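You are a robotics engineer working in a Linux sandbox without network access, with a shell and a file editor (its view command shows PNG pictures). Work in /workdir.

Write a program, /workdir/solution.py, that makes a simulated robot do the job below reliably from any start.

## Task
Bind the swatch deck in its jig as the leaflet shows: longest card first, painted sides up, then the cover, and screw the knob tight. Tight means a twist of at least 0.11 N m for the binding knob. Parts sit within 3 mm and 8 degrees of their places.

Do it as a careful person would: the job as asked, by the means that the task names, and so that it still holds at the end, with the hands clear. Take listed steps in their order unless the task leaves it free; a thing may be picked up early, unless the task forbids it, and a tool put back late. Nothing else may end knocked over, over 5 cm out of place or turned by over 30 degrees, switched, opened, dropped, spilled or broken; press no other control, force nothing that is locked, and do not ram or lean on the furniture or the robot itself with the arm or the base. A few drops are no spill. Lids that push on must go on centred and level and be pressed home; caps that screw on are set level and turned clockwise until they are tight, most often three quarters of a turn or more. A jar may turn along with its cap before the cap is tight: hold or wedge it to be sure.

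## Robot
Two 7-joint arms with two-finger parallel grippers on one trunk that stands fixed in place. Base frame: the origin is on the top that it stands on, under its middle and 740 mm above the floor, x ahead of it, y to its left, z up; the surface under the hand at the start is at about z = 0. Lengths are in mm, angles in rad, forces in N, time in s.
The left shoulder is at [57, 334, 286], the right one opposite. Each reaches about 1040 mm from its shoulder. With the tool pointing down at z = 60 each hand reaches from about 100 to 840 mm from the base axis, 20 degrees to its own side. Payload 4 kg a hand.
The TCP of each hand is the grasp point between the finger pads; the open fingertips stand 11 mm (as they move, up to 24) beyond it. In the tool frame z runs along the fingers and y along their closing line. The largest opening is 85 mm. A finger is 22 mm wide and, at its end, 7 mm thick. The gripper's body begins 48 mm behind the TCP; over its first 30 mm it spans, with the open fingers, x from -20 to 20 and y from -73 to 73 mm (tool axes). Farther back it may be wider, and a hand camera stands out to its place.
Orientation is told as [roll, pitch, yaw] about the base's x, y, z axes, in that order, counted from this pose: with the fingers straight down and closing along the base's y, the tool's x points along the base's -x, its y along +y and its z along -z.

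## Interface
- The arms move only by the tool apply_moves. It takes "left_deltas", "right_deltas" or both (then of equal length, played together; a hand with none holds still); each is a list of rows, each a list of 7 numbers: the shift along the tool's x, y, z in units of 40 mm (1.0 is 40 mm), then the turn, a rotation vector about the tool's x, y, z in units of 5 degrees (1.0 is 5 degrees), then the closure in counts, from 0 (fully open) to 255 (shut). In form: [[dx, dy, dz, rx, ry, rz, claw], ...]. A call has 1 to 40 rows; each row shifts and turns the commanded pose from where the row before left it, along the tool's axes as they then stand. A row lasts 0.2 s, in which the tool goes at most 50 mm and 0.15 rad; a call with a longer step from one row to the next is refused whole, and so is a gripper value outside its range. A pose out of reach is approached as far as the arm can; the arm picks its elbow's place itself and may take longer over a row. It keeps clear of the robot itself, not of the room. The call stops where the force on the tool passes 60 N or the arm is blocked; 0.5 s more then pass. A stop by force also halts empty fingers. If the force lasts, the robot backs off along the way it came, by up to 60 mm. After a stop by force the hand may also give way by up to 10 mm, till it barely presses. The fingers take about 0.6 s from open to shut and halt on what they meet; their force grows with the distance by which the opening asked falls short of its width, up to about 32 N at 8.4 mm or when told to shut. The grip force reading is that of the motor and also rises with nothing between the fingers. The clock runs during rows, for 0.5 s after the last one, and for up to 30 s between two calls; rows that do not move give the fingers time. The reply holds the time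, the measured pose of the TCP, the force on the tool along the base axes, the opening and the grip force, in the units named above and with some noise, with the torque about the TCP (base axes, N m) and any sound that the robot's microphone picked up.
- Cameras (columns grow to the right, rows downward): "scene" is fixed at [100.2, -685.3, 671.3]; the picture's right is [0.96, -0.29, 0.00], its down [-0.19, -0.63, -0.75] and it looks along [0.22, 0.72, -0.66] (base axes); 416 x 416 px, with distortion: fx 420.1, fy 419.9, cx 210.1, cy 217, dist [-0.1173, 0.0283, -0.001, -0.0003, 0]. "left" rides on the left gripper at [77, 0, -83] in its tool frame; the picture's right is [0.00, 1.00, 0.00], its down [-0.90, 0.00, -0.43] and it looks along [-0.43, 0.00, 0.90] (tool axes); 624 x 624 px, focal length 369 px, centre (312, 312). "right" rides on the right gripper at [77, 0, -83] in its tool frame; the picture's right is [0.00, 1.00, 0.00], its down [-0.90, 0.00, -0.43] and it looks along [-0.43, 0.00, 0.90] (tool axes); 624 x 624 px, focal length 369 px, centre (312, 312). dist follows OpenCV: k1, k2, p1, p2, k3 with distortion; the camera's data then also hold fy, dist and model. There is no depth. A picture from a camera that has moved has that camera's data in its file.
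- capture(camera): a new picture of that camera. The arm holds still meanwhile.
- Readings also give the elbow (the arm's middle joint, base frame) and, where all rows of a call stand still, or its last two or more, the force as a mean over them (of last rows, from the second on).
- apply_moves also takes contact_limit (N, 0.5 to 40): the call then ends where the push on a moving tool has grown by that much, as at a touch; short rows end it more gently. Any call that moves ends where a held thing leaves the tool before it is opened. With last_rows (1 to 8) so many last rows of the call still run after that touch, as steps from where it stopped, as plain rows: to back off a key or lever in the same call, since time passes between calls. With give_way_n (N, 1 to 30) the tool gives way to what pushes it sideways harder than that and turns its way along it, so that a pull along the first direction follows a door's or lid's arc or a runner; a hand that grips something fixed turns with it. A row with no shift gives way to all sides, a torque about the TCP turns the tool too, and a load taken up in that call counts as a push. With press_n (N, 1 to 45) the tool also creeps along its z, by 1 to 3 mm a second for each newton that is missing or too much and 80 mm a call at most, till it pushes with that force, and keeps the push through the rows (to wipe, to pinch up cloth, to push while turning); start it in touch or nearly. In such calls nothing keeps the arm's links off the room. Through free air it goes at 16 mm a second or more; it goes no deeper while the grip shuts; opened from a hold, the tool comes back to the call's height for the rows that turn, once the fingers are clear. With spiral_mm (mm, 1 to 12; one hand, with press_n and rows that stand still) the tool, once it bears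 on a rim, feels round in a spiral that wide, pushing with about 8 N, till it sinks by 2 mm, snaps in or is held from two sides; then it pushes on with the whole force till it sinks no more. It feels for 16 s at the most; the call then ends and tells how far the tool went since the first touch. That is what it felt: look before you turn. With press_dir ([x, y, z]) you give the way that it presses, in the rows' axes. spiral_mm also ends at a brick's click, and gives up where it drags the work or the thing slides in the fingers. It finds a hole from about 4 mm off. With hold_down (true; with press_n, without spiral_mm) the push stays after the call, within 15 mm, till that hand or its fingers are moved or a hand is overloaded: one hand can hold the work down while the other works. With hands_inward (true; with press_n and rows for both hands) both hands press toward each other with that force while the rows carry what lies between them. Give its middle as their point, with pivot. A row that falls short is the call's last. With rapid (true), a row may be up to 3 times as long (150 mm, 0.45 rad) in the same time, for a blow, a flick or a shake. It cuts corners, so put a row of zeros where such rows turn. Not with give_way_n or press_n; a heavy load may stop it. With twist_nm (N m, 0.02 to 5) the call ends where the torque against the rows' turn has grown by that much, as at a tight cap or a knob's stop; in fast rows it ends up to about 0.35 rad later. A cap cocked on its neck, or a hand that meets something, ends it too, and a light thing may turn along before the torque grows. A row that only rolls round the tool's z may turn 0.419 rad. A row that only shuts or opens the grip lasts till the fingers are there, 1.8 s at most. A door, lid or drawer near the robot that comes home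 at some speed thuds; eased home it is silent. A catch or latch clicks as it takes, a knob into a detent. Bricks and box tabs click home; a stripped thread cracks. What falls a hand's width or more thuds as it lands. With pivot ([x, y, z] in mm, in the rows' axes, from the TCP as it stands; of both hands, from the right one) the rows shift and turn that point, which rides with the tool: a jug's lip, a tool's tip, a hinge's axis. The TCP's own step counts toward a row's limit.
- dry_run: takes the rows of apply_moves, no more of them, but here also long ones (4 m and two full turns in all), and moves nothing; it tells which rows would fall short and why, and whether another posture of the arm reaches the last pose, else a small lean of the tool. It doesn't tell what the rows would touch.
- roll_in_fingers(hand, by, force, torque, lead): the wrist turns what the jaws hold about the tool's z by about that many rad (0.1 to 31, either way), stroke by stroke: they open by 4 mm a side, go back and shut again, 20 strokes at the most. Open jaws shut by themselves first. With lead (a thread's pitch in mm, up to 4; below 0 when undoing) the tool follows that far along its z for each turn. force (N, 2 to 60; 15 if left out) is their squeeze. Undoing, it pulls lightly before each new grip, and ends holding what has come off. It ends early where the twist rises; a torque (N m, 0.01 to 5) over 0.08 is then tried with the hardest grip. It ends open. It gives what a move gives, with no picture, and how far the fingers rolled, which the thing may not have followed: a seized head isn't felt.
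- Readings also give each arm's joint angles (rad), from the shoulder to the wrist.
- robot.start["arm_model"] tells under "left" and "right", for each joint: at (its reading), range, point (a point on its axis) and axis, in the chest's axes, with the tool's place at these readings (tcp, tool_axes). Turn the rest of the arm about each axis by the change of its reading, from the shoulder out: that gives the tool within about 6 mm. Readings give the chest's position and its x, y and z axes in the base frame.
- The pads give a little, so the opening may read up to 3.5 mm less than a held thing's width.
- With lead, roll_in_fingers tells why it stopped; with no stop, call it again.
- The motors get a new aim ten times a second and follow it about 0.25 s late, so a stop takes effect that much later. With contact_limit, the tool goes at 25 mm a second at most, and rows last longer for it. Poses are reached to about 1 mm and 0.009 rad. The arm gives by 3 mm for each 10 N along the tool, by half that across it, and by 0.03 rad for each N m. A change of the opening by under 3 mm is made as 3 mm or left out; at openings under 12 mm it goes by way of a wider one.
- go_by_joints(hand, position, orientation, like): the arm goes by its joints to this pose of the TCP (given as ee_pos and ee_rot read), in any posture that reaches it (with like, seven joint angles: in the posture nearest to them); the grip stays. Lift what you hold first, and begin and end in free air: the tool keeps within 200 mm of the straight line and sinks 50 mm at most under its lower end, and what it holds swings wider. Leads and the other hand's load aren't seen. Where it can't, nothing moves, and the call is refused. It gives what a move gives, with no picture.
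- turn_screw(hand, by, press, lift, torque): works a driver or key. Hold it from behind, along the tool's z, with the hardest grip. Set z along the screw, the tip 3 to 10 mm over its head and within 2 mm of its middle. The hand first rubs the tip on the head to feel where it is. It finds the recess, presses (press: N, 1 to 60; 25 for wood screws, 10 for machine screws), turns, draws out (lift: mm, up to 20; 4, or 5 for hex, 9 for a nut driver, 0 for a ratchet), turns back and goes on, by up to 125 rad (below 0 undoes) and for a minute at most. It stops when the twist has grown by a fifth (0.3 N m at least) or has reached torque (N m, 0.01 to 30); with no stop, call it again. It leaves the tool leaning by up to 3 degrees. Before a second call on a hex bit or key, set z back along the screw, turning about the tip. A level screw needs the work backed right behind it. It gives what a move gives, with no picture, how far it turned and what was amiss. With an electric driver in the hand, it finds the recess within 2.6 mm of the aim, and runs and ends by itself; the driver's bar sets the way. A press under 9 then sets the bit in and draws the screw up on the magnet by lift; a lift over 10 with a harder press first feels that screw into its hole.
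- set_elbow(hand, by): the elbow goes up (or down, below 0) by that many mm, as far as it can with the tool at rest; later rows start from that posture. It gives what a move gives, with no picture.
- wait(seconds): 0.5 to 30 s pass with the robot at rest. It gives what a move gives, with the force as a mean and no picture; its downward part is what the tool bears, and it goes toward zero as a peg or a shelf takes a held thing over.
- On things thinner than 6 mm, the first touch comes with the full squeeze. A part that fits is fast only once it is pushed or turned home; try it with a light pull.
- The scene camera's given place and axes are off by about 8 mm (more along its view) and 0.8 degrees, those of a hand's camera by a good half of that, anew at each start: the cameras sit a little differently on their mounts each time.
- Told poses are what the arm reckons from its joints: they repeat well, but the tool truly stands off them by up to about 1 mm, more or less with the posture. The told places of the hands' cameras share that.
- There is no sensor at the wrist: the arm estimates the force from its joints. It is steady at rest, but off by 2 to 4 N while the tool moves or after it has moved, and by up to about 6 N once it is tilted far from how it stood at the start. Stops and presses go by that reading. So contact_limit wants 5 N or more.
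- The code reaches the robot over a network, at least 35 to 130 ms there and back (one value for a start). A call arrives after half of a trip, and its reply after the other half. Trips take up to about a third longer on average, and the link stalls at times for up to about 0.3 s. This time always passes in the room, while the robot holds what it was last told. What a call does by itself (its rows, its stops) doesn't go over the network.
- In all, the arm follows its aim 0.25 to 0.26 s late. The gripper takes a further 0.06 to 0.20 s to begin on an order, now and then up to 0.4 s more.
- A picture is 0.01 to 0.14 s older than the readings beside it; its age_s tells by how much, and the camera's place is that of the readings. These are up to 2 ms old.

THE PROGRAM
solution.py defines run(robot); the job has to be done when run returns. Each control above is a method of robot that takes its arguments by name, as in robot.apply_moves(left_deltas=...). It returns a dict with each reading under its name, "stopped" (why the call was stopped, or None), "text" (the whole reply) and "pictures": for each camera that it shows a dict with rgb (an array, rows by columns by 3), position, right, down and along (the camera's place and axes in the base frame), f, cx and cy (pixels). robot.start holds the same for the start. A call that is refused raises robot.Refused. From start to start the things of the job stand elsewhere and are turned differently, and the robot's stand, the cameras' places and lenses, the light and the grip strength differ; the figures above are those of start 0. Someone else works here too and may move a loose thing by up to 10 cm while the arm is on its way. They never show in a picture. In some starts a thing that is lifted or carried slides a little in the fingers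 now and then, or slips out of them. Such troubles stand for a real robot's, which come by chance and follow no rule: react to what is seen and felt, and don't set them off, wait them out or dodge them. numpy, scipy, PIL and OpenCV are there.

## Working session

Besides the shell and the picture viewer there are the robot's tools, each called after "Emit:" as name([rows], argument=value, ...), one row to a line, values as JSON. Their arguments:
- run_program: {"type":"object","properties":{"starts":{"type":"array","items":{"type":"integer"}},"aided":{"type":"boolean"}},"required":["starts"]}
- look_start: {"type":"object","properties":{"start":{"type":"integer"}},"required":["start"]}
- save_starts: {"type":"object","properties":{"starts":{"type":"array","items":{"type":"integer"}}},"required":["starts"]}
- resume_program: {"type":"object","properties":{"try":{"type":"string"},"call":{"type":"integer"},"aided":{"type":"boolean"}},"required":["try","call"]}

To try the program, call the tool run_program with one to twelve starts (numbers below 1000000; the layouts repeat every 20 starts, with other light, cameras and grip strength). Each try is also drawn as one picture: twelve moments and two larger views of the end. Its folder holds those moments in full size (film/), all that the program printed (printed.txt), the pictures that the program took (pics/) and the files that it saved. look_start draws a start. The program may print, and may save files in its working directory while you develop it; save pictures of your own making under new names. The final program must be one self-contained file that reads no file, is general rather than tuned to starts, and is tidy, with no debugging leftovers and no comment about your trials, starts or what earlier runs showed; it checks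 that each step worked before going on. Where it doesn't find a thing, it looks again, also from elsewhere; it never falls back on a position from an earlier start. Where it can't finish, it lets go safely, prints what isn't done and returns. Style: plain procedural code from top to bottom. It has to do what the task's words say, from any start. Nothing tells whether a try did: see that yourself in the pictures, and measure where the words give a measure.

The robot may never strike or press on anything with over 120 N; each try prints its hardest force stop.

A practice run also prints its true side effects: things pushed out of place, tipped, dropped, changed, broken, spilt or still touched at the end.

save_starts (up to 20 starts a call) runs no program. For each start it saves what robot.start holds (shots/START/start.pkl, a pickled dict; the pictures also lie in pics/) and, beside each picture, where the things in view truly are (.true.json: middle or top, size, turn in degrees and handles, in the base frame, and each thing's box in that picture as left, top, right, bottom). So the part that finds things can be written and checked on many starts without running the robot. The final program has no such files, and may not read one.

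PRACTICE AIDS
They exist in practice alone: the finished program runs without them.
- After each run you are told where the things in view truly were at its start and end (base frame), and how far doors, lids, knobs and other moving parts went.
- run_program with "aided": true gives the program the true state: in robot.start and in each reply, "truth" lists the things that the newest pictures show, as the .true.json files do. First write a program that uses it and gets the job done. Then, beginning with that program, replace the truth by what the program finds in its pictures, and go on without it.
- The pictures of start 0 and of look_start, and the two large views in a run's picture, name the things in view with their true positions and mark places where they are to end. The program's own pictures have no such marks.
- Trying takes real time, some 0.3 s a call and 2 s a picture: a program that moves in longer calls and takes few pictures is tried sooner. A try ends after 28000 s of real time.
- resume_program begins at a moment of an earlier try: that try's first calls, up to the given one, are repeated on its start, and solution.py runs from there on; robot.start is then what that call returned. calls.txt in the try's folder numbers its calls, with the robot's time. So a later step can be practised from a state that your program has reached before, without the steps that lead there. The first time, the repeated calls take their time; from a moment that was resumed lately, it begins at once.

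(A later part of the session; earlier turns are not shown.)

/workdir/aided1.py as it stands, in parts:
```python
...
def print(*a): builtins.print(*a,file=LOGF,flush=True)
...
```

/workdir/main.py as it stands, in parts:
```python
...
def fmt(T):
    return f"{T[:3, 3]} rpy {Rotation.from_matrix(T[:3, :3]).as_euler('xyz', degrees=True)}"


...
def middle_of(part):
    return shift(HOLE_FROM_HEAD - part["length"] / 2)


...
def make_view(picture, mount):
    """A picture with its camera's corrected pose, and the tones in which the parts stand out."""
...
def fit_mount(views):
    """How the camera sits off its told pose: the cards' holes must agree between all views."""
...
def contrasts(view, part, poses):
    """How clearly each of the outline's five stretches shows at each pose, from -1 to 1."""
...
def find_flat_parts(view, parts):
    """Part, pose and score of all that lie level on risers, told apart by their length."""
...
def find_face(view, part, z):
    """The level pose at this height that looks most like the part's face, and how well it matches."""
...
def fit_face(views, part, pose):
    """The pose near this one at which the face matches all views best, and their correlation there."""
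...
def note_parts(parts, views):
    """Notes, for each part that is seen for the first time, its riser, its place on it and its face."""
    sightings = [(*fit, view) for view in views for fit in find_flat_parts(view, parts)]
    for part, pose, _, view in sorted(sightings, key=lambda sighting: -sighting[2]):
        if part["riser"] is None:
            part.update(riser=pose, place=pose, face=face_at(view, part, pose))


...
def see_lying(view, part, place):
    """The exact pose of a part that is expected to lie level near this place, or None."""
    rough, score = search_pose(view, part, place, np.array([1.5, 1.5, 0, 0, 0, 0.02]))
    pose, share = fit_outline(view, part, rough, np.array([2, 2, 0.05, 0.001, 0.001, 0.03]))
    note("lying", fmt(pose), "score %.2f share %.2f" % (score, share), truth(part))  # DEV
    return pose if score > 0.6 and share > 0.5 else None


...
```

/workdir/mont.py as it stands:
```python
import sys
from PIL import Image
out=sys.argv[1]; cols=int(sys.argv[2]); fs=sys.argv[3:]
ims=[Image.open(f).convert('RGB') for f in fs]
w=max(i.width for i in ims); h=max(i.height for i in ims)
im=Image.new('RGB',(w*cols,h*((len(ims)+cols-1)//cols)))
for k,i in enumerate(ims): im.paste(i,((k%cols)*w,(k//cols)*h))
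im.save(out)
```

Emit:
run_program(starts=[120,121,122,123,124,125,126,127,128,129,130,131])

```text
start 120: the program ran to its end; ended at 575 s after 390 calls; force stops 0; side effects: none; picture: runs/068_start120/film.png
truly, at the start (base frame, mm): umber swatch card middle [404.0, 77.0, 15.0], turned -90.0 degrees; sienna swatch card middle [304.0, -157.0, 15.0], turned -90.0 degrees; sap swatch card middle [412.0, -289.0, 15.0], turned -90.0 degrees; leaf swatch card middle [416.0, 209.0, 15.0], turned -90.0 degrees; viridian swatch card middle [420.0, -91.0, 15.0], turned -90.0 degrees; cerulean swatch card middle [424.0, -223.0, 15.0], turned -90.0 degrees; ultramarine swatch card middle [284.0, 143.0, 15.0], turned -90.0 degrees; violet swatch card middle [432.0, 143.0, 15.0], turned -90.0 degrees; alizarin swatch card middle [272.0, -91.0, 15.0], turned -90.0 degrees; burnt orange swatch card middle [268.0, 209.0, 15.0], turned -90.0 degrees; lemon swatch card middle [452.0, -157.0, 15.0], turned -90.0 degrees; deck cover middle [257.0, 77.0, 16.0], turned -90.0 degrees; binding knob middle [491.0, 25.0, 15.0], turned 166.0 degrees; swatch leaflet middle [628.0, -56.0, 133.0], turned -91.0 degrees; deck back middle [348.0, -7.0, 37.0], turned -90.0 degrees; blue t-shirt middle [333.0, 375.0, 24.0], its own corners (two of the hem, then the upper outer ends) [[341.0, 345.0, 1.0], [353.0, 367.0, 1.0], [310.0, 424.0, 1.0], [414.0, 359.0, 7.0]], the middle of its top edge [273.0, 374.0, 10.0], 23% lying open
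truly, at the end (base frame, mm): umber swatch card middle [352.0, -8.0, 23.0], turned -90.0 degrees; sienna swatch card middle [356.0, -8.0, 25.0], turned -90.0 degrees; sap swatch card middle [360.0, -8.0, 27.0], turned -90.0 degrees; leaf swatch card middle [364.0, -8.0, 29.0], turned -90.0 degrees; viridian swatch card middle [368.0, -8.0, 31.0], turned -90.0 degrees; cerulean swatch card middle [372.0, -8.0, 33.0], turned -89.0 degrees; ultramarine swatch card middle [377.0, -8.0, 35.0], turned -89.0 degrees; violet swatch card middle [380.0, -7.0, 37.0], turned -90.0 degrees; rose swatch card middle [384.0, -7.0, 39.0], turned -89.0 degrees; alizarin swatch card middle [388.0, -7.0, 41.0], turned -89.0 degrees; burnt orange swatch card middle [392.0, -7.0, 43.0], turned -89.0 degrees; gold swatch card middle [396.0, -7.0, 45.0], turned -89.0 degrees; lemon swatch card middle [400.0, -7.0, 47.0], turned -89.0 degrees; deck cover middle [404.0, -7.0, 49.0], turned -90.0 degrees; binding knob middle [425.0, -7.0, 59.0], turned 27.0 degrees; deck back middle [348.0, -9.0, 37.0], turned -89.0 degrees
The deck is bound and the knob is tight.

start 121: the program ran to its end; ended at 587 s after 401 calls; force stops 0; side effects: none; picture: runs/068_start121/film.png
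truly, at the start (base frame, mm): umber swatch card middle [304.0, 127.0, 15.0], turned -90.0 degrees; sienna swatch card middle [204.0, -107.0, 15.0], turned -90.0 degrees; sap swatch card middle [312.0, -239.0, 15.0], turned -90.0 degrees; leaf swatch card middle [316.0, 259.0, 15.0], turned -90.0 degrees; viridian swatch card middle [320.0, -41.0, 15.0], turned -90.0 degrees; cerulean swatch card middle [324.0, -173.0, 15.0], turned -90.0 degrees; ultramarine swatch card middle [184.0, 193.0, 15.0], turned -90.0 degrees; violet swatch card middle [332.0, 193.0, 15.0], turned -90.0 degrees; rose swatch card middle [176.0, -173.0, 15.0], turned -90.0 degrees; alizarin swatch card middle [172.0, -41.0, 15.0], turned -90.0 degrees; gold swatch card middle [164.0, -239.0, 15.0], turned -90.0 degrees; lemon swatch card middle [352.0, -107.0, 15.0], turned -90.0 degrees; deck cover middle [157.0, 127.0, 16.0], turned -90.0 degrees; binding knob middle [346.0, 84.0, 15.0], turned 0.0 degrees; swatch leaflet middle [522.0, 19.0, 133.0], turned -90.0 degrees; deck back middle [248.0, 43.0, 37.0], turned -90.0 degrees
truly, at the end (base frame, mm): umber swatch card middle [252.0, 42.0, 23.0], turned -90.0 degrees; sienna swatch card middle [256.0, 42.0, 25.0], turned -90.0 degrees; sap swatch card middle [260.0, 42.0, 27.0], turned -90.0 degrees; leaf swatch card middle [264.0, 42.0, 29.0], turned -90.0 degrees; viridian swatch card middle [268.0, 42.0, 31.0], turned -90.0 degrees; cerulean swatch card middle [272.0, 42.0, 33.0], turned -90.0 degrees; ultramarine swatch card middle [275.0, 42.0, 35.0], turned -90.0 degrees; violet swatch card middle [280.0, 43.0, 37.0], turned -90.0 degrees; rose swatch card middle [285.0, 42.0, 39.0], turned -90.0 degrees; alizarin swatch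 card middle [288.0, 43.0, 41.0], turned -90.0 degrees; burnt orange swatch card middle [292.0, 43.0, 43.0], turned -90.0 degrees; gold swatch card middle [296.0, 43.0, 45.0], turned -89.0 degrees; lemon swatch card middle [300.0, 43.0, 47.0], turned -89.0 degrees; deck cover middle [305.0, 43.0, 49.0], turned -89.0 degrees; binding knob middle [325.0, 43.0, 59.0], turned 170.0 degrees; deck back middle [248.0, 41.0, 37.0], turned -89.0 degrees
The deck is bound and the knob is tight.

start 122: the program ran to its end; ended at 592 s after 398 calls; force stops 0; side effects: none; picture: runs/068_start122/film.png
truly, at the start (base frame, mm): umber swatch card middle [354.0, 127.0, 15.0], turned -90.0 degrees; sienna swatch card middle [254.0, -107.0, 15.0], turned -90.0 degrees; sap swatch card middle [362.0, -239.0, 15.0], turned -90.0 degrees; leaf swatch card middle [366.0, 259.0, 15.0], turned -90.0 degrees; viridian swatch card middle [370.0, -41.0, 15.0], turned -90.0 degrees; cerulean swatch card middle [374.0, -173.0, 15.0], turned -90.0 degrees; ultramarine swatch card middle [234.0, 193.0, 15.0], turned -90.0 degrees; violet swatch card middle [382.0, 193.0, 15.0], turned -90.0 degrees; rose swatch card middle [226.0, -173.0, 15.0], turned -90.0 degrees; alizarin swatch card middle [222.0, -41.0, 15.0], turned -90.0 degrees; burnt orange swatch card middle [218.0, 259.0, 15.0], turned -90.0 degrees; gold swatch card middle [214.0, -239.0, 15.0], turned -90.0 degrees; lemon swatch card middle [402.0, -107.0, 15.0], turned -90.0 degrees; deck cover middle [207.0, 127.0, 16.0], turned -90.0 degrees; binding knob middle [429.0, 43.0, 15.0], turned 90.0 degrees; blue t-shirt middle [283.0, 425.0, 24.0], its own corners (two of the hem, then the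 upper outer ends) [[291.0, 395.0, 1.0], [303.0, 417.0, 1.0], [260.0, 474.0, 1.0], [364.0, 409.0, 7.0]], the middle of its top edge [223.0, 424.0, 10.0], 23% lying open
truly, at the end (base frame, mm): umber swatch card middle [302.0, 42.0, 23.0], turned -89.0 degrees; sienna swatch card middle [307.0, 42.0, 25.0], turned -90.0 degrees; sap swatch card middle [310.0, 42.0, 27.0], turned -90.0 degrees; leaf swatch card middle [314.0, 42.0, 29.0], turned -90.0 degrees; viridian swatch card middle [318.0, 42.0, 31.0], turned -90.0 degrees; cerulean swatch card middle [323.0, 42.0, 33.0], turned -89.0 degrees; ultramarine swatch card middle [326.0, 42.0, 35.0], turned -89.0 degrees; violet swatch card middle [331.0, 42.0, 37.0], turned -89.0 degrees; rose swatch card middle [334.0, 42.0, 39.0], turned -89.0 degrees; alizarin swatch card middle [338.0, 42.0, 41.0], turned -89.0 degrees; burnt orange swatch card middle [343.0, 43.0, 43.0], turned -90.0 degrees; gold swatch card middle [346.0, 43.0, 45.0], turned -89.0 degrees; lemon swatch card middle [351.0, 43.0, 47.0], turned -89.0 degrees; deck cover middle [355.0, 43.0, 49.0], turned -90.0 degrees; binding knob middle [375.0, 42.0, 59.0], turned -44.0 degrees; deck back middle [298.0, 42.0, 37.0], turned -90.0 degrees
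The deck is bound and the knob is tight.

start 123: the program ran to its end; ended at 576 s after 399 calls; force stops 0; side effects: none; picture: runs/068_start123/film.png
truly, at the start (base frame, mm): umber swatch card middle [354.0, -23.0, 15.0], turned -90.0 degrees; sienna swatch card middle [254.0, -257.0, 15.0], turned -90.0 degrees; sap swatch card middle [362.0, -389.0, 15.0], turned -90.0 degrees; leaf swatch card middle [366.0, 109.0, 15.0], turned -90.0 degrees; viridian swatch card middle [370.0, -191.0, 15.0], turned -90.0 degrees; cerulean swatch card middle [374.0, -323.0, 15.0], turned -90.0 degrees; ultramarine swatch card middle [234.0, 43.0, 15.0], turned -90.0 degrees; violet swatch card middle [382.0, 43.0, 15.0], turned -90.0 degrees; rose swatch card middle [226.0, -323.0, 15.0], turned -90.0 degrees; alizarin swatch card middle [222.0, -191.0, 15.0], turned -90.0 degrees; burnt orange swatch card middle [218.0, 109.0, 15.0], turned -90.0 degrees; gold swatch card middle [214.0, -389.0, 15.0], turned -90.0 degrees; lemon swatch card middle [402.0, -257.0, 15.0], turned -90.0 degrees; deck cover middle [207.0, -23.0, 16.0], turned -90.0 degrees; binding knob middle [434.0, -128.0, 15.0], turned -142.0 degrees; blue t-shirt middle [284.0, 275.0, 24.0], its own corners (two of the hem, then the upper outer ends) [[291.0, 245.0, 1.0], [303.0, 267.0, 1.0], [260.0, 324.0, 1.0], [364.0, 259.0, 7.0]], the middle of its top edge [223.0, 274.0, 10.0], 23% lying open
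truly, at the end (base frame, mm): umber swatch card middle [301.0, -106.0, 23.0], turned -91.0 degrees; sienna swatch card middle [305.0, -106.0, 25.0], turned -91.0 degrees; sap swatch card middle [309.0, -106.0, 27.0], turned -91.0 degrees; leaf swatch card middle [313.0, -106.0, 29.0], turned -91.0 degrees; viridian swatch card middle [317.0, -106.0, 31.0], turned -91.0 degrees; cerulean swatch card middle [321.0, -106.0, 33.0], turned -91.0 degrees; ultramarine swatch card middle [325.0, -106.0, 35.0], turned -91.0 degrees; violet swatch card middle [329.0, -106.0, 37.0], turned -91.0 degrees; rose swatch card middle [333.0, -106.0, 39.0], turned -91.0 degrees; alizarin swatch card middle [337.0, -106.0, 41.0], turned -91.0 degrees; burnt orange swatch card middle [342.0, -107.0, 43.0], turned -89.0 degrees; gold swatch card middle [346.0, -107.0, 45.0], turned -89.0 degrees; lemon swatch card middle [350.0, -106.0, 47.0], turned -89.0 degrees; deck cover middle [355.0, -106.0, 49.0], turned -90.0 degrees; binding knob middle [374.0, -106.0, 59.0], turned 79.0 degrees; deck back middle [297.0, -106.0, 37.0], turned -91.0 degrees
The deck is bound and the knob is tight.

start 124: the program ran to its end; ended at 585 s after 396 calls; force stops 0; side effects: none; picture: runs/068_start124/film.png
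truly, at the start (base frame, mm): umber swatch card middle [404.0, 127.0, 15.0], turned -90.0 degrees; sienna swatch card middle [304.0, -107.0, 15.0], turned -90.0 degrees; sap swatch card middle [412.0, -239.0, 15.0], turned -90.0 degrees; leaf swatch card middle [416.0, 259.0, 15.0], turned -90.0 degrees; viridian swatch card middle [420.0, -41.0, 15.0], turned -90.0 degrees; cerulean swatch card middle [424.0, -173.0, 15.0], turned -90.0 degrees; ultramarine swatch card middle [284.0, 193.0, 15.0], turned -90.0 degrees; violet swatch card middle [432.0, 193.0, 15.0], turned -90.0 degrees; rose swatch card middle [276.0, -173.0, 15.0], turned -90.0 degrees; alizarin swatch card middle [272.0, -41.0, 15.0], turned -90.0 degrees; burnt orange swatch card middle [268.0, 259.0, 15.0], turned -90.0 degrees; gold swatch card middle [264.0, -239.0, 15.0], turned -90.0 degrees; lemon swatch card middle [452.0, -107.0, 15.0], turned -90.0 degrees; deck cover middle [257.0, 127.0, 16.0], turned -90.0 degrees; binding knob middle [466.0, 50.0, 15.0], turned -122.0 degrees; swatch leaflet middle [625.0, 10.0, 133.0], turned -90.0 degrees
truly, at the end (base frame, mm): umber swatch card middle [352.0, 42.0, 23.0], turned -90.0 degrees; sienna swatch card middle [355.0, 42.0, 25.0], turned -89.0 degrees; sap swatch card middle [359.0, 42.0, 27.0], turned -90.0 degrees; leaf swatch card middle [364.0, 42.0, 29.0], turned -89.0 degrees; viridian swatch card middle [368.0, 42.0, 31.0], turned -89.0 degrees; cerulean swatch card middle [372.0, 42.0, 33.0], turned -89.0 degrees; ultramarine swatch card middle [375.0, 42.0, 35.0], turned -89.0 degrees; violet swatch card middle [379.0, 42.0, 37.0], turned -89.0 degrees; rose swatch card middle [384.0, 42.0, 39.0], turned -89.0 degrees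; alizarin swatch card middle [388.0, 42.0, 41.0], turned -89.0 degrees; burnt orange swatch card middle [391.0, 42.0, 43.0], turned -89.0 degrees; gold swatch card middle [396.0, 42.0, 45.0], turned -89.0 degrees; lemon swatch card middle [400.0, 43.0, 47.0], turned -90.0 degrees; deck cover middle [404.0, 43.0, 49.0], turned -90.0 degrees; binding knob middle [425.0, 43.0, 59.0], turned 107.0 degrees; deck back middle [348.0, 41.0, 37.0], turned -89.0 degrees
The deck is bound and the knob is tight.

start 125: the program ran to its end; ended at 599 s after 395 calls; force stops 0; side effects: none; picture: runs/068_start125/film.png
truly, at the start (base frame, mm): umber swatch card middle [404.0, 27.0, 15.0], turned -90.0 degrees; sienna swatch card middle [304.0, -207.0, 15.0], turned -90.0 degrees; sap swatch card middle [412.0, -339.0, 15.0], turned -90.0 degrees; leaf swatch card middle [416.0, 159.0, 15.0], turned -90.0 degrees; viridian swatch card middle [420.0, -141.0, 15.0], turned -90.0 degrees; cerulean swatch card middle [424.0, -273.0, 15.0], turned -90.0 degrees; ultramarine swatch card middle [284.0, 93.0, 15.0], turned -90.0 degrees; violet swatch card middle [432.0, 93.0, 15.0], turned -90.0 degrees; rose swatch card middle [276.0, -273.0, 15.0], turned -90.0 degrees; alizarin swatch card middle [272.0, -141.0, 15.0], turned -90.0 degrees; burnt orange swatch card middle [268.0, 159.0, 15.0], turned -90.0 degrees; gold swatch card middle [264.0, -339.0, 15.0], turned -90.0 degrees; lemon swatch card middle [452.0, -207.0, 15.0], turned -90.0 degrees; deck cover middle [257.0, 27.0, 16.0], turned -90.0 degrees; binding knob middle [479.0, -57.0, 15.0], turned 90.0 degrees; swatch leaflet middle [620.0, -80.0, 133.0], turned -90.0 degrees
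truly, at the end (base frame, mm): umber swatch card middle [352.0, -58.0, 23.0], turned -89.0 degrees; sienna swatch card middle [356.0, -58.0, 25.0], turned -89.0 degrees; sap swatch card middle [359.0, -58.0, 27.0], turned -90.0 degrees; leaf swatch card middle [364.0, -58.0, 29.0], turned -90.0 degrees; viridian swatch card middle [367.0, -58.0, 31.0], turned -89.0 degrees; cerulean swatch card middle [371.0, -58.0, 33.0], turned -89.0 degrees; ultramarine swatch card middle [375.0, -58.0, 35.0], turned -89.0 degrees; violet swatch card middle [380.0, -58.0, 37.0], turned -89.0 degrees; rose swatch card middle [383.0, -57.0, 39.0], turned -89.0 degrees; alizarin swatch card middle [387.0, -57.0, 41.0], turned -89.0 degrees; burnt orange swatch card middle [391.0, -57.0, 43.0], turned -90.0 degrees; gold swatch card middle [396.0, -57.0, 45.0], turned -90.0 degrees; lemon swatch card middle [400.0, -57.0, 47.0], turned -90.0 degrees; deck cover middle [404.0, -57.0, 49.0], turned -91.0 degrees; binding knob middle [425.0, -57.0, 59.0], turned -52.0 degrees; deck back middle [348.0, -58.0, 37.0], turned -89.0 degrees
The deck is bound and the knob is tight.

start 126: the program ran to its end; ended at 182 s after 93 calls; force stops 0; side effects: none; picture: runs/068_start126/film.png
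truly, at the start (base frame, mm): umber swatch card middle [354.0, -23.0, 15.0], turned -90.0 degrees; sienna swatch card middle [254.0, -257.0, 15.0], turned -90.0 degrees; sap swatch card middle [362.0, -389.0, 15.0], turned -90.0 degrees; leaf swatch card middle [366.0, 109.0, 15.0], turned -90.0 degrees; viridian swatch card middle [370.0, -191.0, 15.0], turned -90.0 degrees; cerulean swatch card middle [374.0, -323.0, 15.0], turned -90.0 degrees; ultramarine swatch card middle [234.0, 43.0, 15.0], turned -90.0 degrees; violet swatch card middle [382.0, 43.0, 15.0], turned -90.0 degrees; rose swatch card middle [226.0, -323.0, 15.0], turned -90.0 degrees; alizarin swatch card middle [222.0, -191.0, 15.0], turned -90.0 degrees; burnt orange swatch card middle [218.0, 109.0, 15.0], turned -90.0 degrees; gold swatch card middle [214.0, -389.0, 15.0], turned -90.0 degrees; lemon swatch card middle [402.0, -257.0, 15.0], turned -90.0 degrees; deck cover middle [207.0, -23.0, 16.0], turned -90.0 degrees; binding knob middle [421.0, -136.0, 15.0], turned -30.0 degrees; swatch leaflet middle [570.0, -130.0, 133.0], turned -90.0 degrees
truly, at the end (base frame, mm): umber swatch card middle [302.0, -107.0, 23.0], turned -90.0 degrees; sienna swatch card middle [254.0, -257.0, 15.0], turned -90.0 degrees; sap swatch card middle [362.0, -389.0, 15.0], turned -90.0 degrees; leaf swatch card middle [366.0, 109.0, 15.0], turned -90.0 degrees; viridian swatch card middle [370.0, -191.0, 15.0], turned -90.0 degrees; cerulean swatch card middle [374.0, -323.0, 15.0], turned -90.0 degrees; ultramarine swatch card middle [234.0, 43.0, 15.0], turned -90.0 degrees; violet swatch card middle [382.0, 43.0, 15.0], turned -90.0 degrees; rose swatch card middle [226.0, -323.0, 15.0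], turned -90.0 degrees; alizarin swatch card middle [222.0, -191.0, 15.0], turned -90.0 degrees; burnt orange swatch card middle [218.0, 109.0, 15.0], turned -90.0 degrees; gold swatch card middle [214.0, -389.0, 15.0], turned -90.0 degrees; lemon swatch card middle [402.0, -257.0, 15.0], turned -90.0 degrees; deck cover middle [207.0, -23.0, 16.0], turned -90.0 degrees; binding knob middle [421.0, -136.0, 15.0], turned -30.0 degrees; deck back middle [298.0, -107.0, 37.0], turned -90.0 degrees
Not done: the 162 mm card was not found. Not fitted: 162 mm card, 154 mm card, 146 mm card, 138 mm card, 130 mm card, 122 mm card, 114 mm card, 106 mm card, 98 mm card, 90 mm card, 82 mm card, 74 mm card, cover, knob.

start 127: the program ran to its end; ended at 590 s after 391 calls; force stops 0; side effects: none; picture: runs/068_start127/film.png
truly, at the start (base frame, mm): umber swatch card middle [404.0, 77.0, 15.0], turned -90.0 degrees; sienna swatch card middle [304.0, -157.0, 15.0], turned -90.0 degrees; sap swatch card middle [412.0, -289.0, 15.0], turned -90.0 degrees; leaf swatch card middle [416.0, 209.0, 15.0], turned -90.0 degrees; viridian swatch card middle [420.0, -91.0, 15.0], turned -90.0 degrees; cerulean swatch card middle [424.0, -223.0, 15.0], turned -90.0 degrees; ultramarine swatch card middle [284.0, 143.0, 15.0], turned -90.0 degrees; violet swatch card middle [432.0, 143.0, 15.0], turned -90.0 degrees; rose swatch card middle [276.0, -223.0, 15.0], turned -90.0 degrees; alizarin swatch card middle [272.0, -91.0, 15.0], turned -90.0 degrees; burnt orange swatch card middle [268.0, 209.0, 15.0], turned -90.0 degrees; gold swatch card middle [264.0, -289.0, 15.0], turned -90.0 degrees; lemon swatch card middle [452.0, -157.0, 15.0], turned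 -90.0 degrees; deck cover middle [257.0, 77.0, 16.0], turned -90.0 degrees; binding knob middle [479.0, -7.0, 15.0], turned 90.0 degrees; swatch leaflet middle [623.0, -23.0, 133.0], turned -89.0 degrees
truly, at the end (base frame, mm): umber swatch card middle [352.0, -6.0, 23.0], turned -91.0 degrees; sienna swatch card middle [356.0, -6.0, 25.0], turned -91.0 degrees; sap swatch card middle [359.0, -6.0, 27.0], turned -91.0 degrees; leaf swatch card middle [363.0, -6.0, 29.0], turned -90.0 degrees; viridian swatch card middle [367.0, -6.0, 31.0], turned -90.0 degrees; cerulean swatch card middle [371.0, -6.0, 33.0], turned -90.0 degrees; ultramarine swatch card middle [375.0, -6.0, 35.0], turned -90.0 degrees; violet swatch card middle [379.0, -6.0, 37.0], turned -90.0 degrees; rose swatch card middle [383.0, -6.0, 39.0], turned -90.0 degrees; alizarin swatch card middle [387.0, -6.0, 41.0], turned -90.0 degrees; burnt orange swatch card middle [391.0, -6.0, 43.0], turned -90.0 degrees; gold swatch card middle [395.0, -6.0, 45.0], turned -90.0 degrees; lemon swatch card middle [399.0, -6.0, 47.0], turned -90.0 degrees; deck cover middle [404.0, -6.0, 49.0], turned -90.0 degrees; binding knob middle [425.0, -7.0, 59.0], turned -44.0 degrees; deck back middle [348.0, -7.0, 37.0], turned -90.0 degrees
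The deck is bound and the knob is tight.

start 128: the program ran to its end; ended at 596 s after 389 calls; force stops 0; side effects: none; picture: runs/068_start128/film.png
truly, at the start (base frame, mm): umber swatch card middle [354.0, 27.0, 15.0], turned -90.0 degrees; sienna swatch card middle [254.0, -207.0, 15.0], turned -90.0 degrees; sap swatch card middle [362.0, -339.0, 15.0], turned -90.0 degrees; leaf swatch card middle [366.0, 159.0, 15.0], turned -90.0 degrees; viridian swatch card middle [370.0, -141.0, 15.0], turned -90.0 degrees; cerulean swatch card middle [374.0, -273.0, 15.0], turned -90.0 degrees; ultramarine swatch card middle [234.0, 93.0, 15.0], turned -90.0 degrees; violet swatch card middle [382.0, 93.0, 15.0], turned -90.0 degrees; rose swatch card middle [226.0, -273.0, 15.0], turned -90.0 degrees; alizarin swatch card middle [222.0, -141.0, 15.0], turned -90.0 degrees; burnt orange swatch card middle [218.0, 159.0, 15.0], turned -90.0 degrees; gold swatch card middle [214.0, -339.0, 15.0], turned -90.0 degrees; lemon swatch card middle [402.0, -207.0, 15.0], turned -90.0 degrees; deck cover middle [207.0, 27.0, 16.0], turned -90.0 degrees; binding knob middle [429.0, -57.0, 15.0], turned 90.0 degrees; swatch leaflet middle [573.0, -82.0, 133.0], turned -91.0 degrees
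truly, at the end (base frame, mm): umber swatch card middle [302.0, -56.0, 23.0], turned -91.0 degrees; sienna swatch card middle [306.0, -55.0, 25.0], turned -91.0 degrees; sap swatch card middle [310.0, -55.0, 27.0], turned -91.0 degrees; leaf swatch card middle [315.0, -56.0, 29.0], turned -91.0 degrees; viridian swatch card middle [319.0, -56.0, 31.0], turned -91.0 degrees; cerulean swatch card middle [322.0, -56.0, 33.0], turned -91.0 degrees; ultramarine swatch card middle [327.0, -56.0, 35.0], turned -91.0 degrees; violet swatch card middle [330.0, -56.0, 37.0], turned -91.0 degrees; rose swatch card middle [334.0, -56.0, 39.0], turned -91.0 degrees; alizarin swatch card middle [338.0, -56.0, 41.0], turned -91.0 degrees; burnt orange swatch card middle [342.0, -56.0, 43.0], turned -91.0 degrees; gold swatch card middle [346.0, -56.0, 45.0], turned -91.0 degrees; lemon swatch card middle [349.0, -56.0, 47.0], turned -91.0 degrees; deck cover middle [355.0, -56.0, 49.0], turned -91.0 degrees; binding knob middle [375.0, -57.0, 59.0], turned -52.0 degrees; deck back middle [298.0, -56.0, 37.0], turned -90.0 degrees
The deck is bound and the knob is tight.

start 129: the program ran to its end; ended at 587 s after 398 calls; force stops 0; side effects: none; picture: runs/068_start129/film.png
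truly, at the start (base frame, mm): umber swatch card middle [354.0, 27.0, 15.0], turned -90.0 degrees; sienna swatch card middle [254.0, -207.0, 15.0], turned -90.0 degrees; sap swatch card middle [362.0, -339.0, 15.0], turned -90.0 degrees; leaf swatch card middle [366.0, 159.0, 15.0], turned -90.0 degrees; viridian swatch card middle [370.0, -141.0, 15.0], turned -90.0 degrees; cerulean swatch card middle [374.0, -273.0, 15.0], turned -90.0 degrees; ultramarine swatch card middle [234.0, 93.0, 15.0], turned -90.0 degrees; violet swatch card middle [382.0, 93.0, 15.0], turned -90.0 degrees; rose swatch card middle [226.0, -273.0, 15.0], turned -90.0 degrees; alizarin swatch card middle [222.0, -141.0, 15.0], turned -90.0 degrees; burnt orange swatch card middle [218.0, 159.0, 15.0], turned -90.0 degrees; gold swatch card middle [214.0, -339.0, 15.0], turned -90.0 degrees; lemon swatch card middle [402.0, -207.0, 15.0], turned -90.0 degrees; deck cover middle [207.0, 27.0, 16.0], turned -90.0 degrees; binding knob middle [433.0, -21.0, 15.0], turned 104.0 degrees; swatch leaflet middle [574.0, -54.0, 133.0], turned -90.0 degrees
truly, at the end (base frame, mm): umber swatch card middle [301.0, -55.0, 23.0], turned -91.0 degrees; sienna swatch card middle [305.0, -56.0, 25.0], turned -90.0 degrees; sap swatch card middle [309.0, -56.0, 27.0], turned -90.0 degrees; leaf swatch card middle [313.0, -56.0, 29.0], turned -90.0 degrees; viridian swatch card middle [317.0, -56.0, 31.0], turned -90.0 degrees; cerulean swatch card middle [322.0, -56.0, 33.0], turned -91.0 degrees; ultramarine swatch card middle [326.0, -56.0, 35.0], turned -90.0 degrees; violet swatch card middle [330.0, -56.0, 37.0], turned -90.0 degrees; rose swatch card middle [334.0, -56.0, 39.0], turned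 -90.0 degrees; alizarin swatch card middle [338.0, -56.0, 41.0], turned -90.0 degrees; burnt orange swatch card middle [342.0, -56.0, 43.0], turned -90.0 degrees; gold swatch card middle [345.0, -56.0, 45.0], turned -90.0 degrees; lemon swatch card middle [350.0, -56.0, 47.0], turned -90.0 degrees; deck cover middle [355.0, -56.0, 49.0], turned -89.0 degrees; binding knob middle [375.0, -57.0, 59.0], turned -33.0 degrees; deck back middle [298.0, -57.0, 37.0], turned -90.0 degrees
The deck is bound and the knob is tight.

start 130: the program ran to its end; ended at 608 s after 401 calls; force stops 0; side effects: none; picture: runs/068_start130/film.png
truly, at the start (base frame, mm): umber swatch card middle [354.0, 27.0, 15.0], turned -90.0 degrees; sienna swatch card middle [254.0, -207.0, 15.0], turned -90.0 degrees; sap swatch card middle [362.0, -339.0, 15.0], turned -90.0 degrees; leaf swatch card middle [366.0, 159.0, 15.0], turned -90.0 degrees; viridian swatch card middle [370.0, -141.0, 15.0], turned -90.0 degrees; cerulean swatch card middle [374.0, -273.0, 15.0], turned -90.0 degrees; ultramarine swatch card middle [234.0, 93.0, 15.0], turned -90.0 degrees; violet swatch card middle [382.0, 93.0, 15.0], turned -90.0 degrees; rose swatch card middle [226.0, -273.0, 15.0], turned -90.0 degrees; alizarin swatch card middle [222.0, -141.0, 15.0], turned -90.0 degrees; burnt orange swatch card middle [218.0, 159.0, 15.0], turned -90.0 degrees; gold swatch card middle [214.0, -339.0, 15.0], turned -90.0 degrees; lemon swatch card middle [402.0, -207.0, 15.0], turned -90.0 degrees; deck cover middle [207.0, 27.0, 16.0], turned -90.0 degrees; binding knob middle [436.0, -98.0, 15.0], turned 3.0 degrees; swatch leaflet middle [574.0, -54.0, 133.0], turned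 -91.0 degrees
truly, at the end (base frame, mm): umber swatch card middle [301.0, -58.0, 23.0], turned -90.0 degrees; sienna swatch card middle [306.0, -58.0, 25.0], turned -90.0 degrees; sap swatch card middle [310.0, -58.0, 27.0], turned -90.0 degrees; leaf swatch card middle [314.0, -58.0, 29.0], turned -90.0 degrees; viridian swatch card middle [318.0, -58.0, 31.0], turned -90.0 degrees; cerulean swatch card middle [321.0, -58.0, 33.0], turned -90.0 degrees; ultramarine swatch card middle [325.0, -57.0, 35.0], turned -90.0 degrees; violet swatch card middle [329.0, -57.0, 37.0], turned -90.0 degrees; rose swatch card middle [333.0, -57.0, 39.0], turned -90.0 degrees; alizarin swatch card middle [337.0, -57.0, 41.0], turned -90.0 degrees; burnt orange swatch card middle [341.0, -57.0, 43.0], turned -90.0 degrees; gold swatch card middle [345.0, -57.0, 45.0], turned -90.0 degrees; lemon swatch card middle [350.0, -57.0, 47.0], turned -90.0 degrees; deck cover middle [354.0, -57.0, 49.0], turned -90.0 degrees; binding knob middle [374.0, -57.0, 59.0], turned -137.0 degrees; deck back middle [297.0, -58.0, 37.0], turned -90.0 degrees
The deck is bound and the knob is tight.

start 131: the program ran to its end; ended at 588 s after 391 calls; force stops 0; side effects: none; picture: runs/068_start131/film.png
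truly, at the start (base frame, mm): umber swatch card middle [354.0, -23.0, 15.0], turned -90.0 degrees; sienna swatch card middle [254.0, -257.0, 15.0], turned -90.0 degrees; sap swatch card middle [362.0, -389.0, 15.0], turned -90.0 degrees; leaf swatch card middle [366.0, 109.0, 15.0], turned -90.0 degrees; viridian swatch card middle [370.0, -191.0, 15.0], turned -90.0 degrees; cerulean swatch card middle [374.0, -323.0, 15.0], turned -90.0 degrees; ultramarine swatch card middle [234.0, 43.0, 15.0], turned -90.0 degrees; violet swatch card middle [382.0, 43.0, 15.0], turned -90.0 degrees; rose swatch card middle [226.0, -323.0, 15.0], turned -90.0 degrees; alizarin swatch card middle [222.0, -191.0, 15.0], turned -90.0 degrees; burnt orange swatch card middle [218.0, 109.0, 15.0], turned -90.0 degrees; gold swatch card middle [214.0, -389.0, 15.0], turned -90.0 degrees; lemon swatch card middle [402.0, -257.0, 15.0], turned -90.0 degrees; deck cover middle [207.0, -23.0, 16.0], turned -90.0 degrees; binding knob middle [429.0, -107.0, 15.0], turned 90.0 degrees; swatch leaflet middle [570.0, -130.0, 133.0], turned -90.0 degrees
truly, at the end (base frame, mm): umber swatch card middle [302.0, -108.0, 23.0], turned -90.0 degrees; sienna swatch card middle [306.0, -108.0, 25.0], turned -90.0 degrees; sap swatch card middle [310.0, -108.0, 27.0], turned -90.0 degrees; leaf swatch card middle [314.0, -108.0, 29.0], turned -89.0 degrees; viridian swatch card middle [318.0, -108.0, 31.0], turned -90.0 degrees; cerulean swatch card middle [322.0, -107.0, 33.0], turned -90.0 degrees; ultramarine swatch card middle [326.0, -108.0, 35.0], turned -90.0 degrees; violet swatch card middle [330.0, -107.0, 37.0], turned -90.0 degrees; rose swatch card middle [334.0, -107.0, 39.0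], turned -90.0 degrees; alizarin swatch card middle [338.0, -107.0, 41.0], turned -90.0 degrees; burnt orange swatch card middle [342.0, -107.0, 43.0], turned -90.0 degrees; gold swatch card middle [346.0, -107.0, 45.0], turned -90.0 degrees; lemon swatch card middle [350.0, -107.0, 47.0], turned -90.0 degrees; deck cover middle [355.0, -107.0, 49.0], turned -90.0 degrees; binding knob middle [374.0, -108.0, 59.0], turned -44.0 degrees; deck back middle [297.0, -108.0, 37.0], turned -90.0 degrees
The deck is bound and the knob is tight.
```

```bash
cd /workdir; ls runs/068_start126 runs/068_start126/pics | head -80; sed -n 1,100p runs/068_start126/calls.txt | cut -c1-150
```

```text
runs/068_start126:
calls.txt
film
film.png
pics
printed.txt
solution.py

runs/068_start126/pics:
000_left.json
000_left.png
000_right.json
000_right.png
000_scene.json
000_scene.png
006_right.json
006_right.png
010_right.json
010_right.png
013_right.json
013_right.png
017_right.json
017_right.png
021_right.json
021_right.png
024_right.json
024_right.png
028_right.json
028_right.png
032_right.json
032_right.png
041_right.json
041_right.png
045_right.json
045_right.png
054_right.json
054_right.png
059_right.json
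059_right.png
063_right.json
063_right.png
066_right.json
066_right.png
070_right.json
070_right.png
073_right.json
073_right.png
077_right.json
077_right.png
080_right.json
080_right.png
084_right.json
084_right.png
088_right.json
088_right.png
091_right.json
091_right.png
095_right.json
095_right.png
098_right.json
098_right.png
102_right.json
102_right.png
106_right.json
106_right.png
109_right.json
109_right.png
1 3.2 s apply_moves
2 8.5 s go_by_joints
3 9.6 s apply_moves
4 10.7 s wait
5 10.7 s capture
6 13.0 s apply_moves
7 14.1 s wait
8 14.1 s capture
9 16.7 s apply_moves
10 17.7 s wait
11 17.8 s capture
12 19.6 s apply_moves
13 20.6 s wait
14 20.7 s capture
15 24.3 s apply_moves
16 25.3 s wait
17 25.3 s capture
18 29.0 s apply_moves
19 30.0 s wait
20 30.1 s capture
21 37.7 s apply_moves
22 38.8 s wait
23 38.8 s capture
24 38.9 s dry_run
25 40.6 s apply_moves
26 41.7 s wait
27 41.7 s capture
28 42.8 s apply_moves
29 44.4 s apply_moves
30 46.0 s apply_moves
31 46.9 s apply_moves
32 48.6 s apply_moves
33 49.7 s wait
34 49.7 s capture
35 50.8 s apply_moves
36 52.4 s apply_moves
37 53.4 s wait
38 53.4 s capture
39 55.3 s apply_moves
40 56.8 s apply_moves
41 57.5 s apply_moves
42 58.4 s apply_moves
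43 59.8 s apply_moves
44 60.8 s wait
45 60.9 s capture
46 61.0 s dry_run
47 61.0 s dry_run
48 62.8 s apply_moves
49 63.8 s wait
50 63.8 s capture
51 65.9 s apply_moves
52 67.0 s wait
53 67.0 s capture
54 69.4 s apply_moves
55 70.5 s wait
56 70.6 s capture
57 80.4 s apply_moves
58 81.4 s wait
59 81.5 s capture
60 83.0 s apply_moves
61 84.1 s wait
62 84.1 s capture
63 100.5 s apply_moves
64 101.6 s wait
65 101.6 s capture
66 104.0 s apply_moves
67 105.1 s wait
68 105.1 s capture
69 107.3 s apply_moves
70 108.3 s wait
71 108.4 s capture
72 121.1 s apply_moves
73 122.2 s wait
74 122.2 s capture
75 123.8 s apply_moves
76 124.8 s wait
77 124.9 s capture
78 141.3 s apply_moves
79 142.3 s wait
80 142.4 s capture
81 144.6 s apply_moves
82 145.6 s wait
83 145.7 s capture
84 148.0 s apply_moves
85 149.1 s wait
86 149.1 s capture
87 162.1 s apply_moves
88 163.2 s wait
89 163.2 s capture
90 164.8 s apply_moves
91 165.8 s wait
92 165.9 s capture
93 181.5 s apply_moves
```

```bash
cd /workdir && P=runs/068_start126/pics; python3 mont.py m.png 3 $P/006_right.png $P/010_right.png $P/013_right.png $P/059_right.png $P/070_right.png $P/073_right.png; cat $P/059_right.json | head -c 900; cat data.py
```

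```text
{"position": [191.3, -258.4, 184.9], "right": [0.002, 1.0, 0.0015], "down": [0.9532, -0.0023, 0.3023], "along": [0.3023, 0.0008, -0.9532], "f": 368.6, "cx": 312.0, "cy": 312.0, "age_s": 0.021}import pickle,glob,numpy as np
from PIL import Image
def dataset(d):
    L=pickle.load(open(d+'/log.pkl','rb'))
    fs=[f for f in sorted(glob.glob(d+'/pics/*_right.png')) if not f.endswith('000_right.png')]
    L=[l for l in L if l['cam']=='right']
    assert len(fs)>=len(L),(len(fs),len(L))
    for l,f in zip(L,fs[len(fs)-len(L):]): l['file']=f
    return L
def pic(l):
    p=dict(l['pic']); p['rgb']=np.array(Image.open(l['file']).convert('RGB')); return p
RUNS=sorted(glob.glob('runs/011_start*'))
```

View /workdir/m.png

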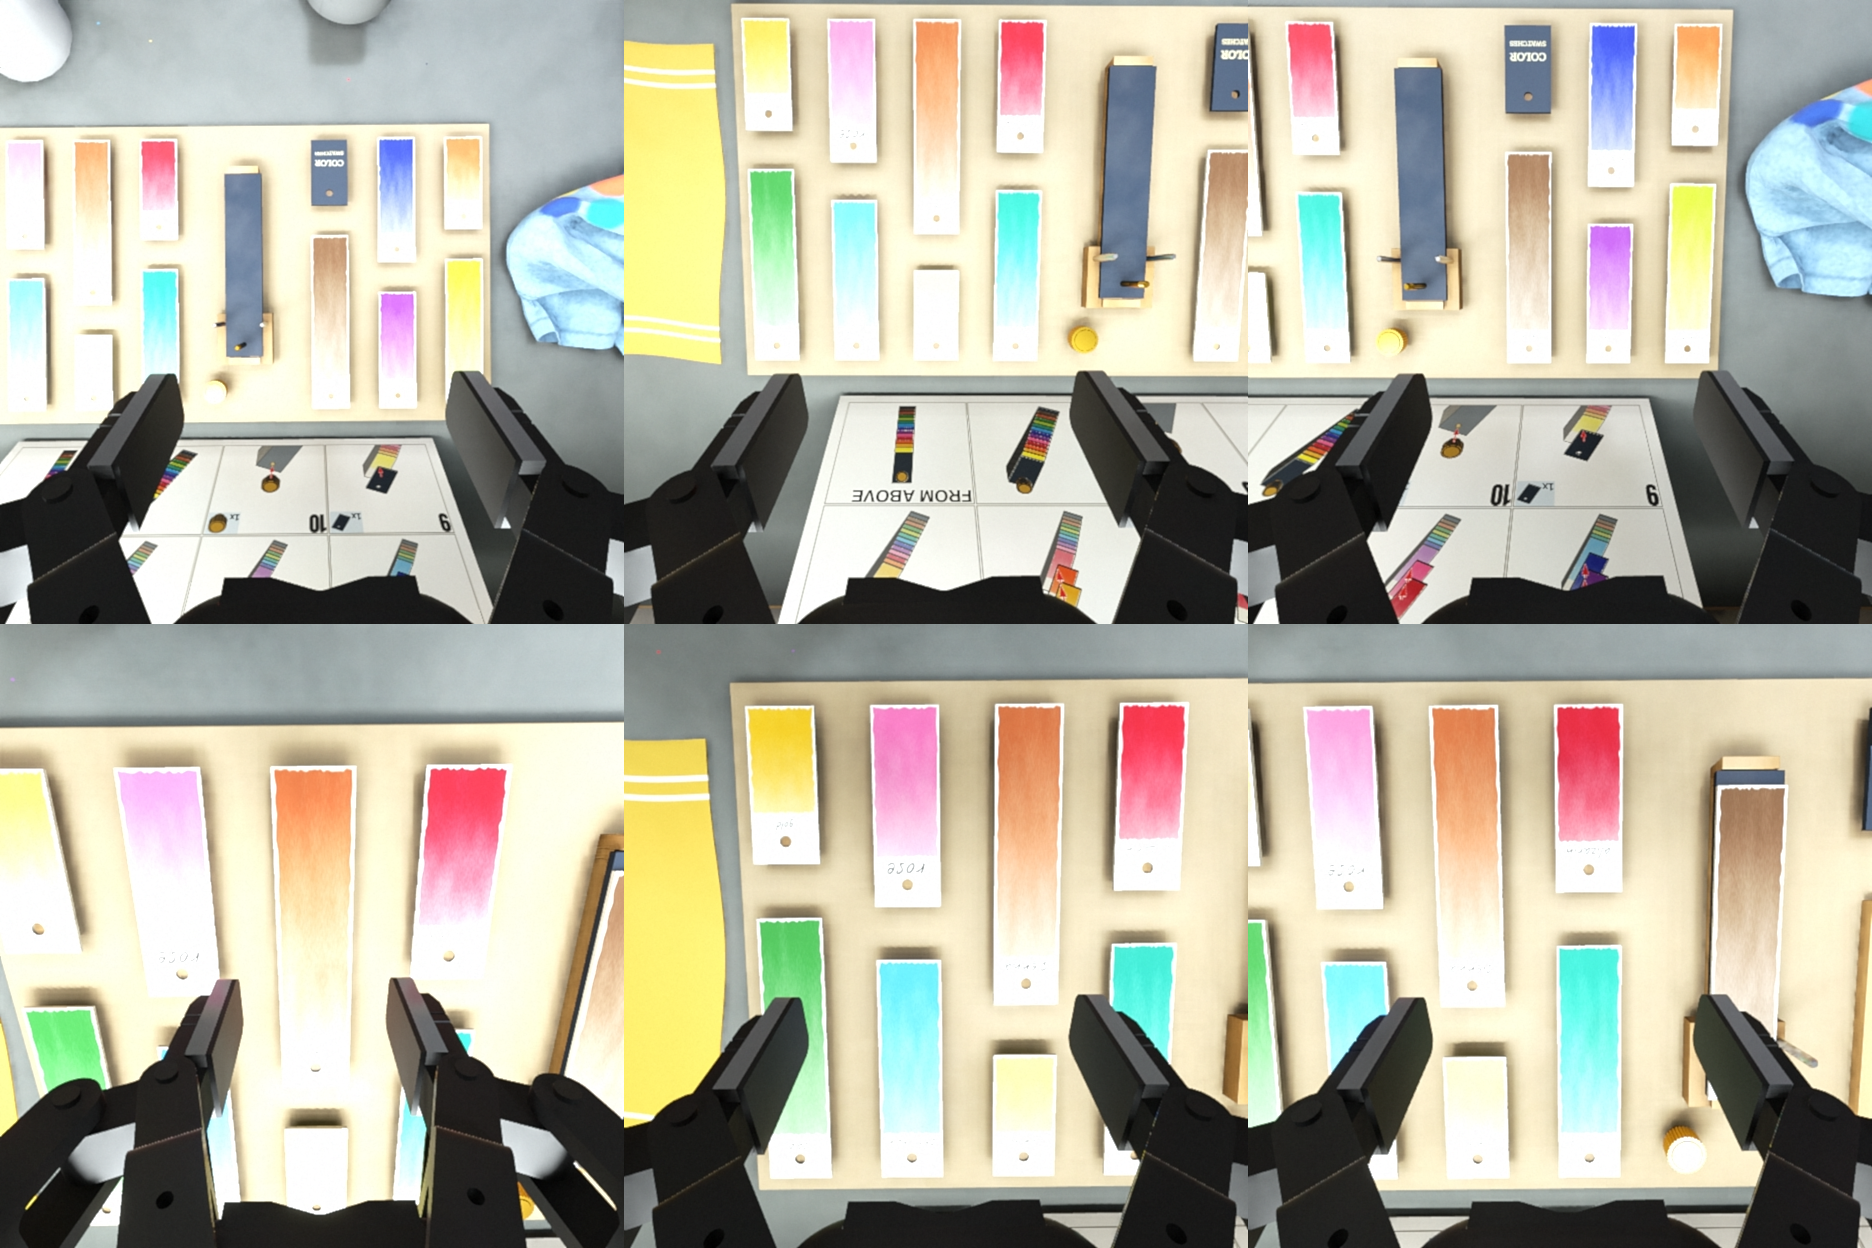

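```bash
cd /workdir && cat > t22.py <<'EOF'
import json,glob,sys,numpy as np
from PIL import Image
import importlib.util
spec=importlib.util.spec_from_file_location('m','main.py'); m=importlib.util.module_from_spec(spec); spec.loader.exec_module(m)
m.note=print
d='runs/068_start126/pics/'
def load(n,mount=np.eye(4)):
    p=json.load(open(d+'%03d_right.json'%n)); p['rgb']=np.array(Image.open(d+'%03d_right.png'%n).convert('RGB')); return m.make_view(p,mount)
mount=m.fit_mount([load(n) for n in (10,13,17,21,24)])
parts=[dict(p,riser=None,place=None,face=None) for p in m.CARDS+[m.COVER]]
m.note_parts(parts,[load(n,mount) for n in (6,10,13)])
for p in parts: print(p['name'], None if p['place'] is None else m.fmt(p['place']@m.middle_of(p)))
part=parts[1]
v=load(59,mount)
print(m.see_lying(v,part,part['place']))
print(m.contrasts(v,part,part['place'][None]))
for n in (63,66,70,73,77,80,84,88,91,95,98,102,106,109):
    v=load(n,mount)
    print(n,[(f[0]['length'],round(f[2],2)) for f in m.find_flat_parts(v,parts)], [m.fmt(f[1]@m.middle_of(part)) for f in m.find_flat_parts(v,parts) if f[0] is part])
views=[load(70,mount),load(73,mount)]
pose,match=m.fit_face(views,part,part['place']); print(m.fmt(pose@m.middle_of(part)),match, m.fit_face(views,parts[0],pose)[1])
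for v in views:
    for z in (10,20,40,50):
        r,s=m.find_face(v,part,z); print(z,m.fmt(r@m.middle_of(part)),s)
EOF
python3 t22.py
```

```text
mount [-1.08  2.37  1.01] [1.65 3.41 8.39] rms 0.13 n 27
170 mm card [353.19 -23.67  16.  ] rpy [ 0.  0. -0.]
162 mm card [ 253.58 -257.44   16.  ] rpy [ 0.  0. -0.]
154 mm card [ 361.6  -389.17   16.  ] rpy [ 0.  0. -0.]
146 mm card [365.1  108.06  16.  ] rpy [ 0.  0. -0.]
138 mm card [ 369.42 -191.5    16.  ] rpy [ 0.  0. -0.]
130 mm card [ 373.39 -323.46   16.  ] rpy [ 0.  0. -0.]
122 mm card [233.41  42.2   16.  ] rpy [ 0.  0. -0.]
114 mm card [381.2   42.24  16.  ] rpy [ 0.  0. -0.]
106 mm card [ 225.77 -323.39   16.  ] rpy [ 0.  0. -0.]
98 mm card [ 221.59 -191.57   16.  ] rpy [ 0.  0. -0.]
90 mm card [217.4  108.37  16.  ] rpy [0.  0.  0.8]
82 mm card [ 213.85 -389.55   16.  ] rpy [ 0.   0.  -0.4]
74 mm card [ 401.28 -257.35   16.  ] rpy [ 0.  0. -0.]
cover [207.24 -23.27  17.  ] rpy [ 0.   0.  -0.4]
lying [ 322.71 -257.33   16.02] rpy [0.   1.43 0.07] score 0.54 share 0.68 
None
[[0.96 0.96 0.14 1.   0.92]]
63 [(82, np.float32(1.0)), (98, np.float32(0.99)), (162, np.float32(0.99)), (106, np.float32(1.0)), (154, np.float32(0.97)), (74, np.float32(0.94)), (138, np.float32(0.95)), (130, np.float32(0.96))] ['[ 253.47 -257.37   16.  ] rpy [ 0.  0. -0.]']
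66 [(146, np.float32(1.0)), (90, np.float32(0.99)), (114, np.float32(1.0)), (98, np.float32(0.98)), (138, np.float32(0.94)), (122, np.float32(1.0)), (64, np.float32(0.93))] []
70 [(82, np.float32(1.0)), (154, np.float32(0.77)), (98, np.float32(1.0)), (74, np.float32(0.99)), (162, np.float32(0.99)), (106, np.float32(1.0)), (130, np.float32(0.99))] ['[ 253.34 -257.55   16.  ] rpy [ 0.  0. -0.]']
73 [(98, np.float32(1.0)), (106, np.float32(1.0)), (138, np.float32(0.98)), (74, np.float32(0.98)), (162, np.float32(0.98))] ['[ 253.26 -257.35   16.  ] rpy [ 0.  0. -0.]']
77 [(82, np.float32(1.0)), (98, np.float32(0.97)), (162, np.float32(0.98)), (106, np.float32(0.99)), (74, np.float32(0.78)), (130, np.float32(0.98)), (154, np.float32(0.98))] ['[ 253.46 -257.49   16.  ] rpy [ 0.  0. -0.]']
80 [(146, np.float32(0.99)), (98, np.float32(0.98)), (122, np.float32(0.99)), (90, np.float32(0.98)), (162, np.float32(0.92)), (106, np.float32(0.97)), (138, np.float32(0.93)), (130, np.float32(0.92)), (64, np.float32(0.94))] ['[ 254.22 -257.15   16.  ] rpy [ 0.  0. -0.]']
84 [(146, np.float32(0.98)), (122, np.float32(0.95)), (114, np.float32(0.98)), (90, np.float32(0.96)), (64, np.float32(0.94))] []
88 [(82, np.float32(1.0)), (98, np.float32(1.0)), (154, np.float32(0.78)), (162, np.float32(1.0)), (74, np.float32(1.0)), (106, np.float32(1.0)), (130, np.float32(1.0))] ['[ 253.2  -257.35   16.  ] rpy [ 0.  0. -0.]']
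91 [(98, np.float32(1.0)), (138, np.float32(0.99)), (74, np.float32(0.99)), (106, np.float32(1.0)), (162, np.float32(0.99))] ['[ 253.48 -257.59   16.  ] rpy [ 0.  0. -0.]']
95 [(82, np.float32(1.0)), (98, np.float32(0.97)), (162, np.float32(0.98)), (106, np.float32(1.0)), (138, np.float32(0.91)), (74, np.float32(0.96)), (154, np.float32(0.98)), (130, np.float32(0.97))] ['[ 253.69 -257.38   16.  ] rpy [ 0.  0. -0.]']
98 [(146, np.float32(0.76)), (114, np.float32(1.0)), (98, np.float32(0.99)), (162, np.float32(0.97)), (122, np.float32(1.0)), (130, np.float32(0.94)), (74, np.float32(0.93)), (106, np.float32(0.98)), (138, np.float32(0.92)), (64, np.float32(0.97))] ['[ 253.52 -257.24   16.  ] rpy [ 0.  0. -0.]']
102 [(146, np.float32(0.97)), (114, np.float32(0.98)), (122, np.float32(0.97)), (90, np.float32(0.97)), (64, np.float32(0.95))] []
106 [(82, np.float32(1.0)), (98, np.float32(0.99)), (154, np.float32(0.77)), (74, np.float32(0.99)), (162, np.float32(0.99)), (130, np.float32(0.99)), (106, np.float32(1.0))] ['[ 253.3  -257.36   16.  ] rpy [ 0.  0. -0.]']
109 [(98, np.float32(1.0)), (106, np.float32(0.99)), (162, np.float32(0.95)), (74, np.float32(0.93)), (138, np.float32(0.94))] ['[ 253.32 -257.42   16.  ] rpy [ 0.  0. -0.]']
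[ 253.01 -257.28   15.85] rpy [ 0.33 -0.04  0.22] 0.981188092454588 0.9032093135331607
10 [ 251.35 -256.76   10.  ] rpy [0. 0. 0.] 0.9961684942245483
20 [ 256.04 -258.8    20.  ] rpy [0. 0. 0.] 0.9972937703132629
40 [ 265.42 -260.88   40.  ] rpy [0. 0. 0.] 0.9943691492080688
50 [ 249.26 -102.15   50.  ] rpy [  0.   0. 135.] 0.9931321740150452
10 [ 251.13 -258.38   10.  ] rpy [0. 0. 0.] 0.9979022145271301
20 [ 255.82 -256.42   20.  ] rpy [0. 0. 0.] 0.9981807470321655
40 [ 265.21 -252.5    40.  ] rpy [0. 0. 0.] 0.9953262805938721
50 [ 259.9  -252.54   50.  ] rpy [0. 0. 0.] 0.9913206696510315
```

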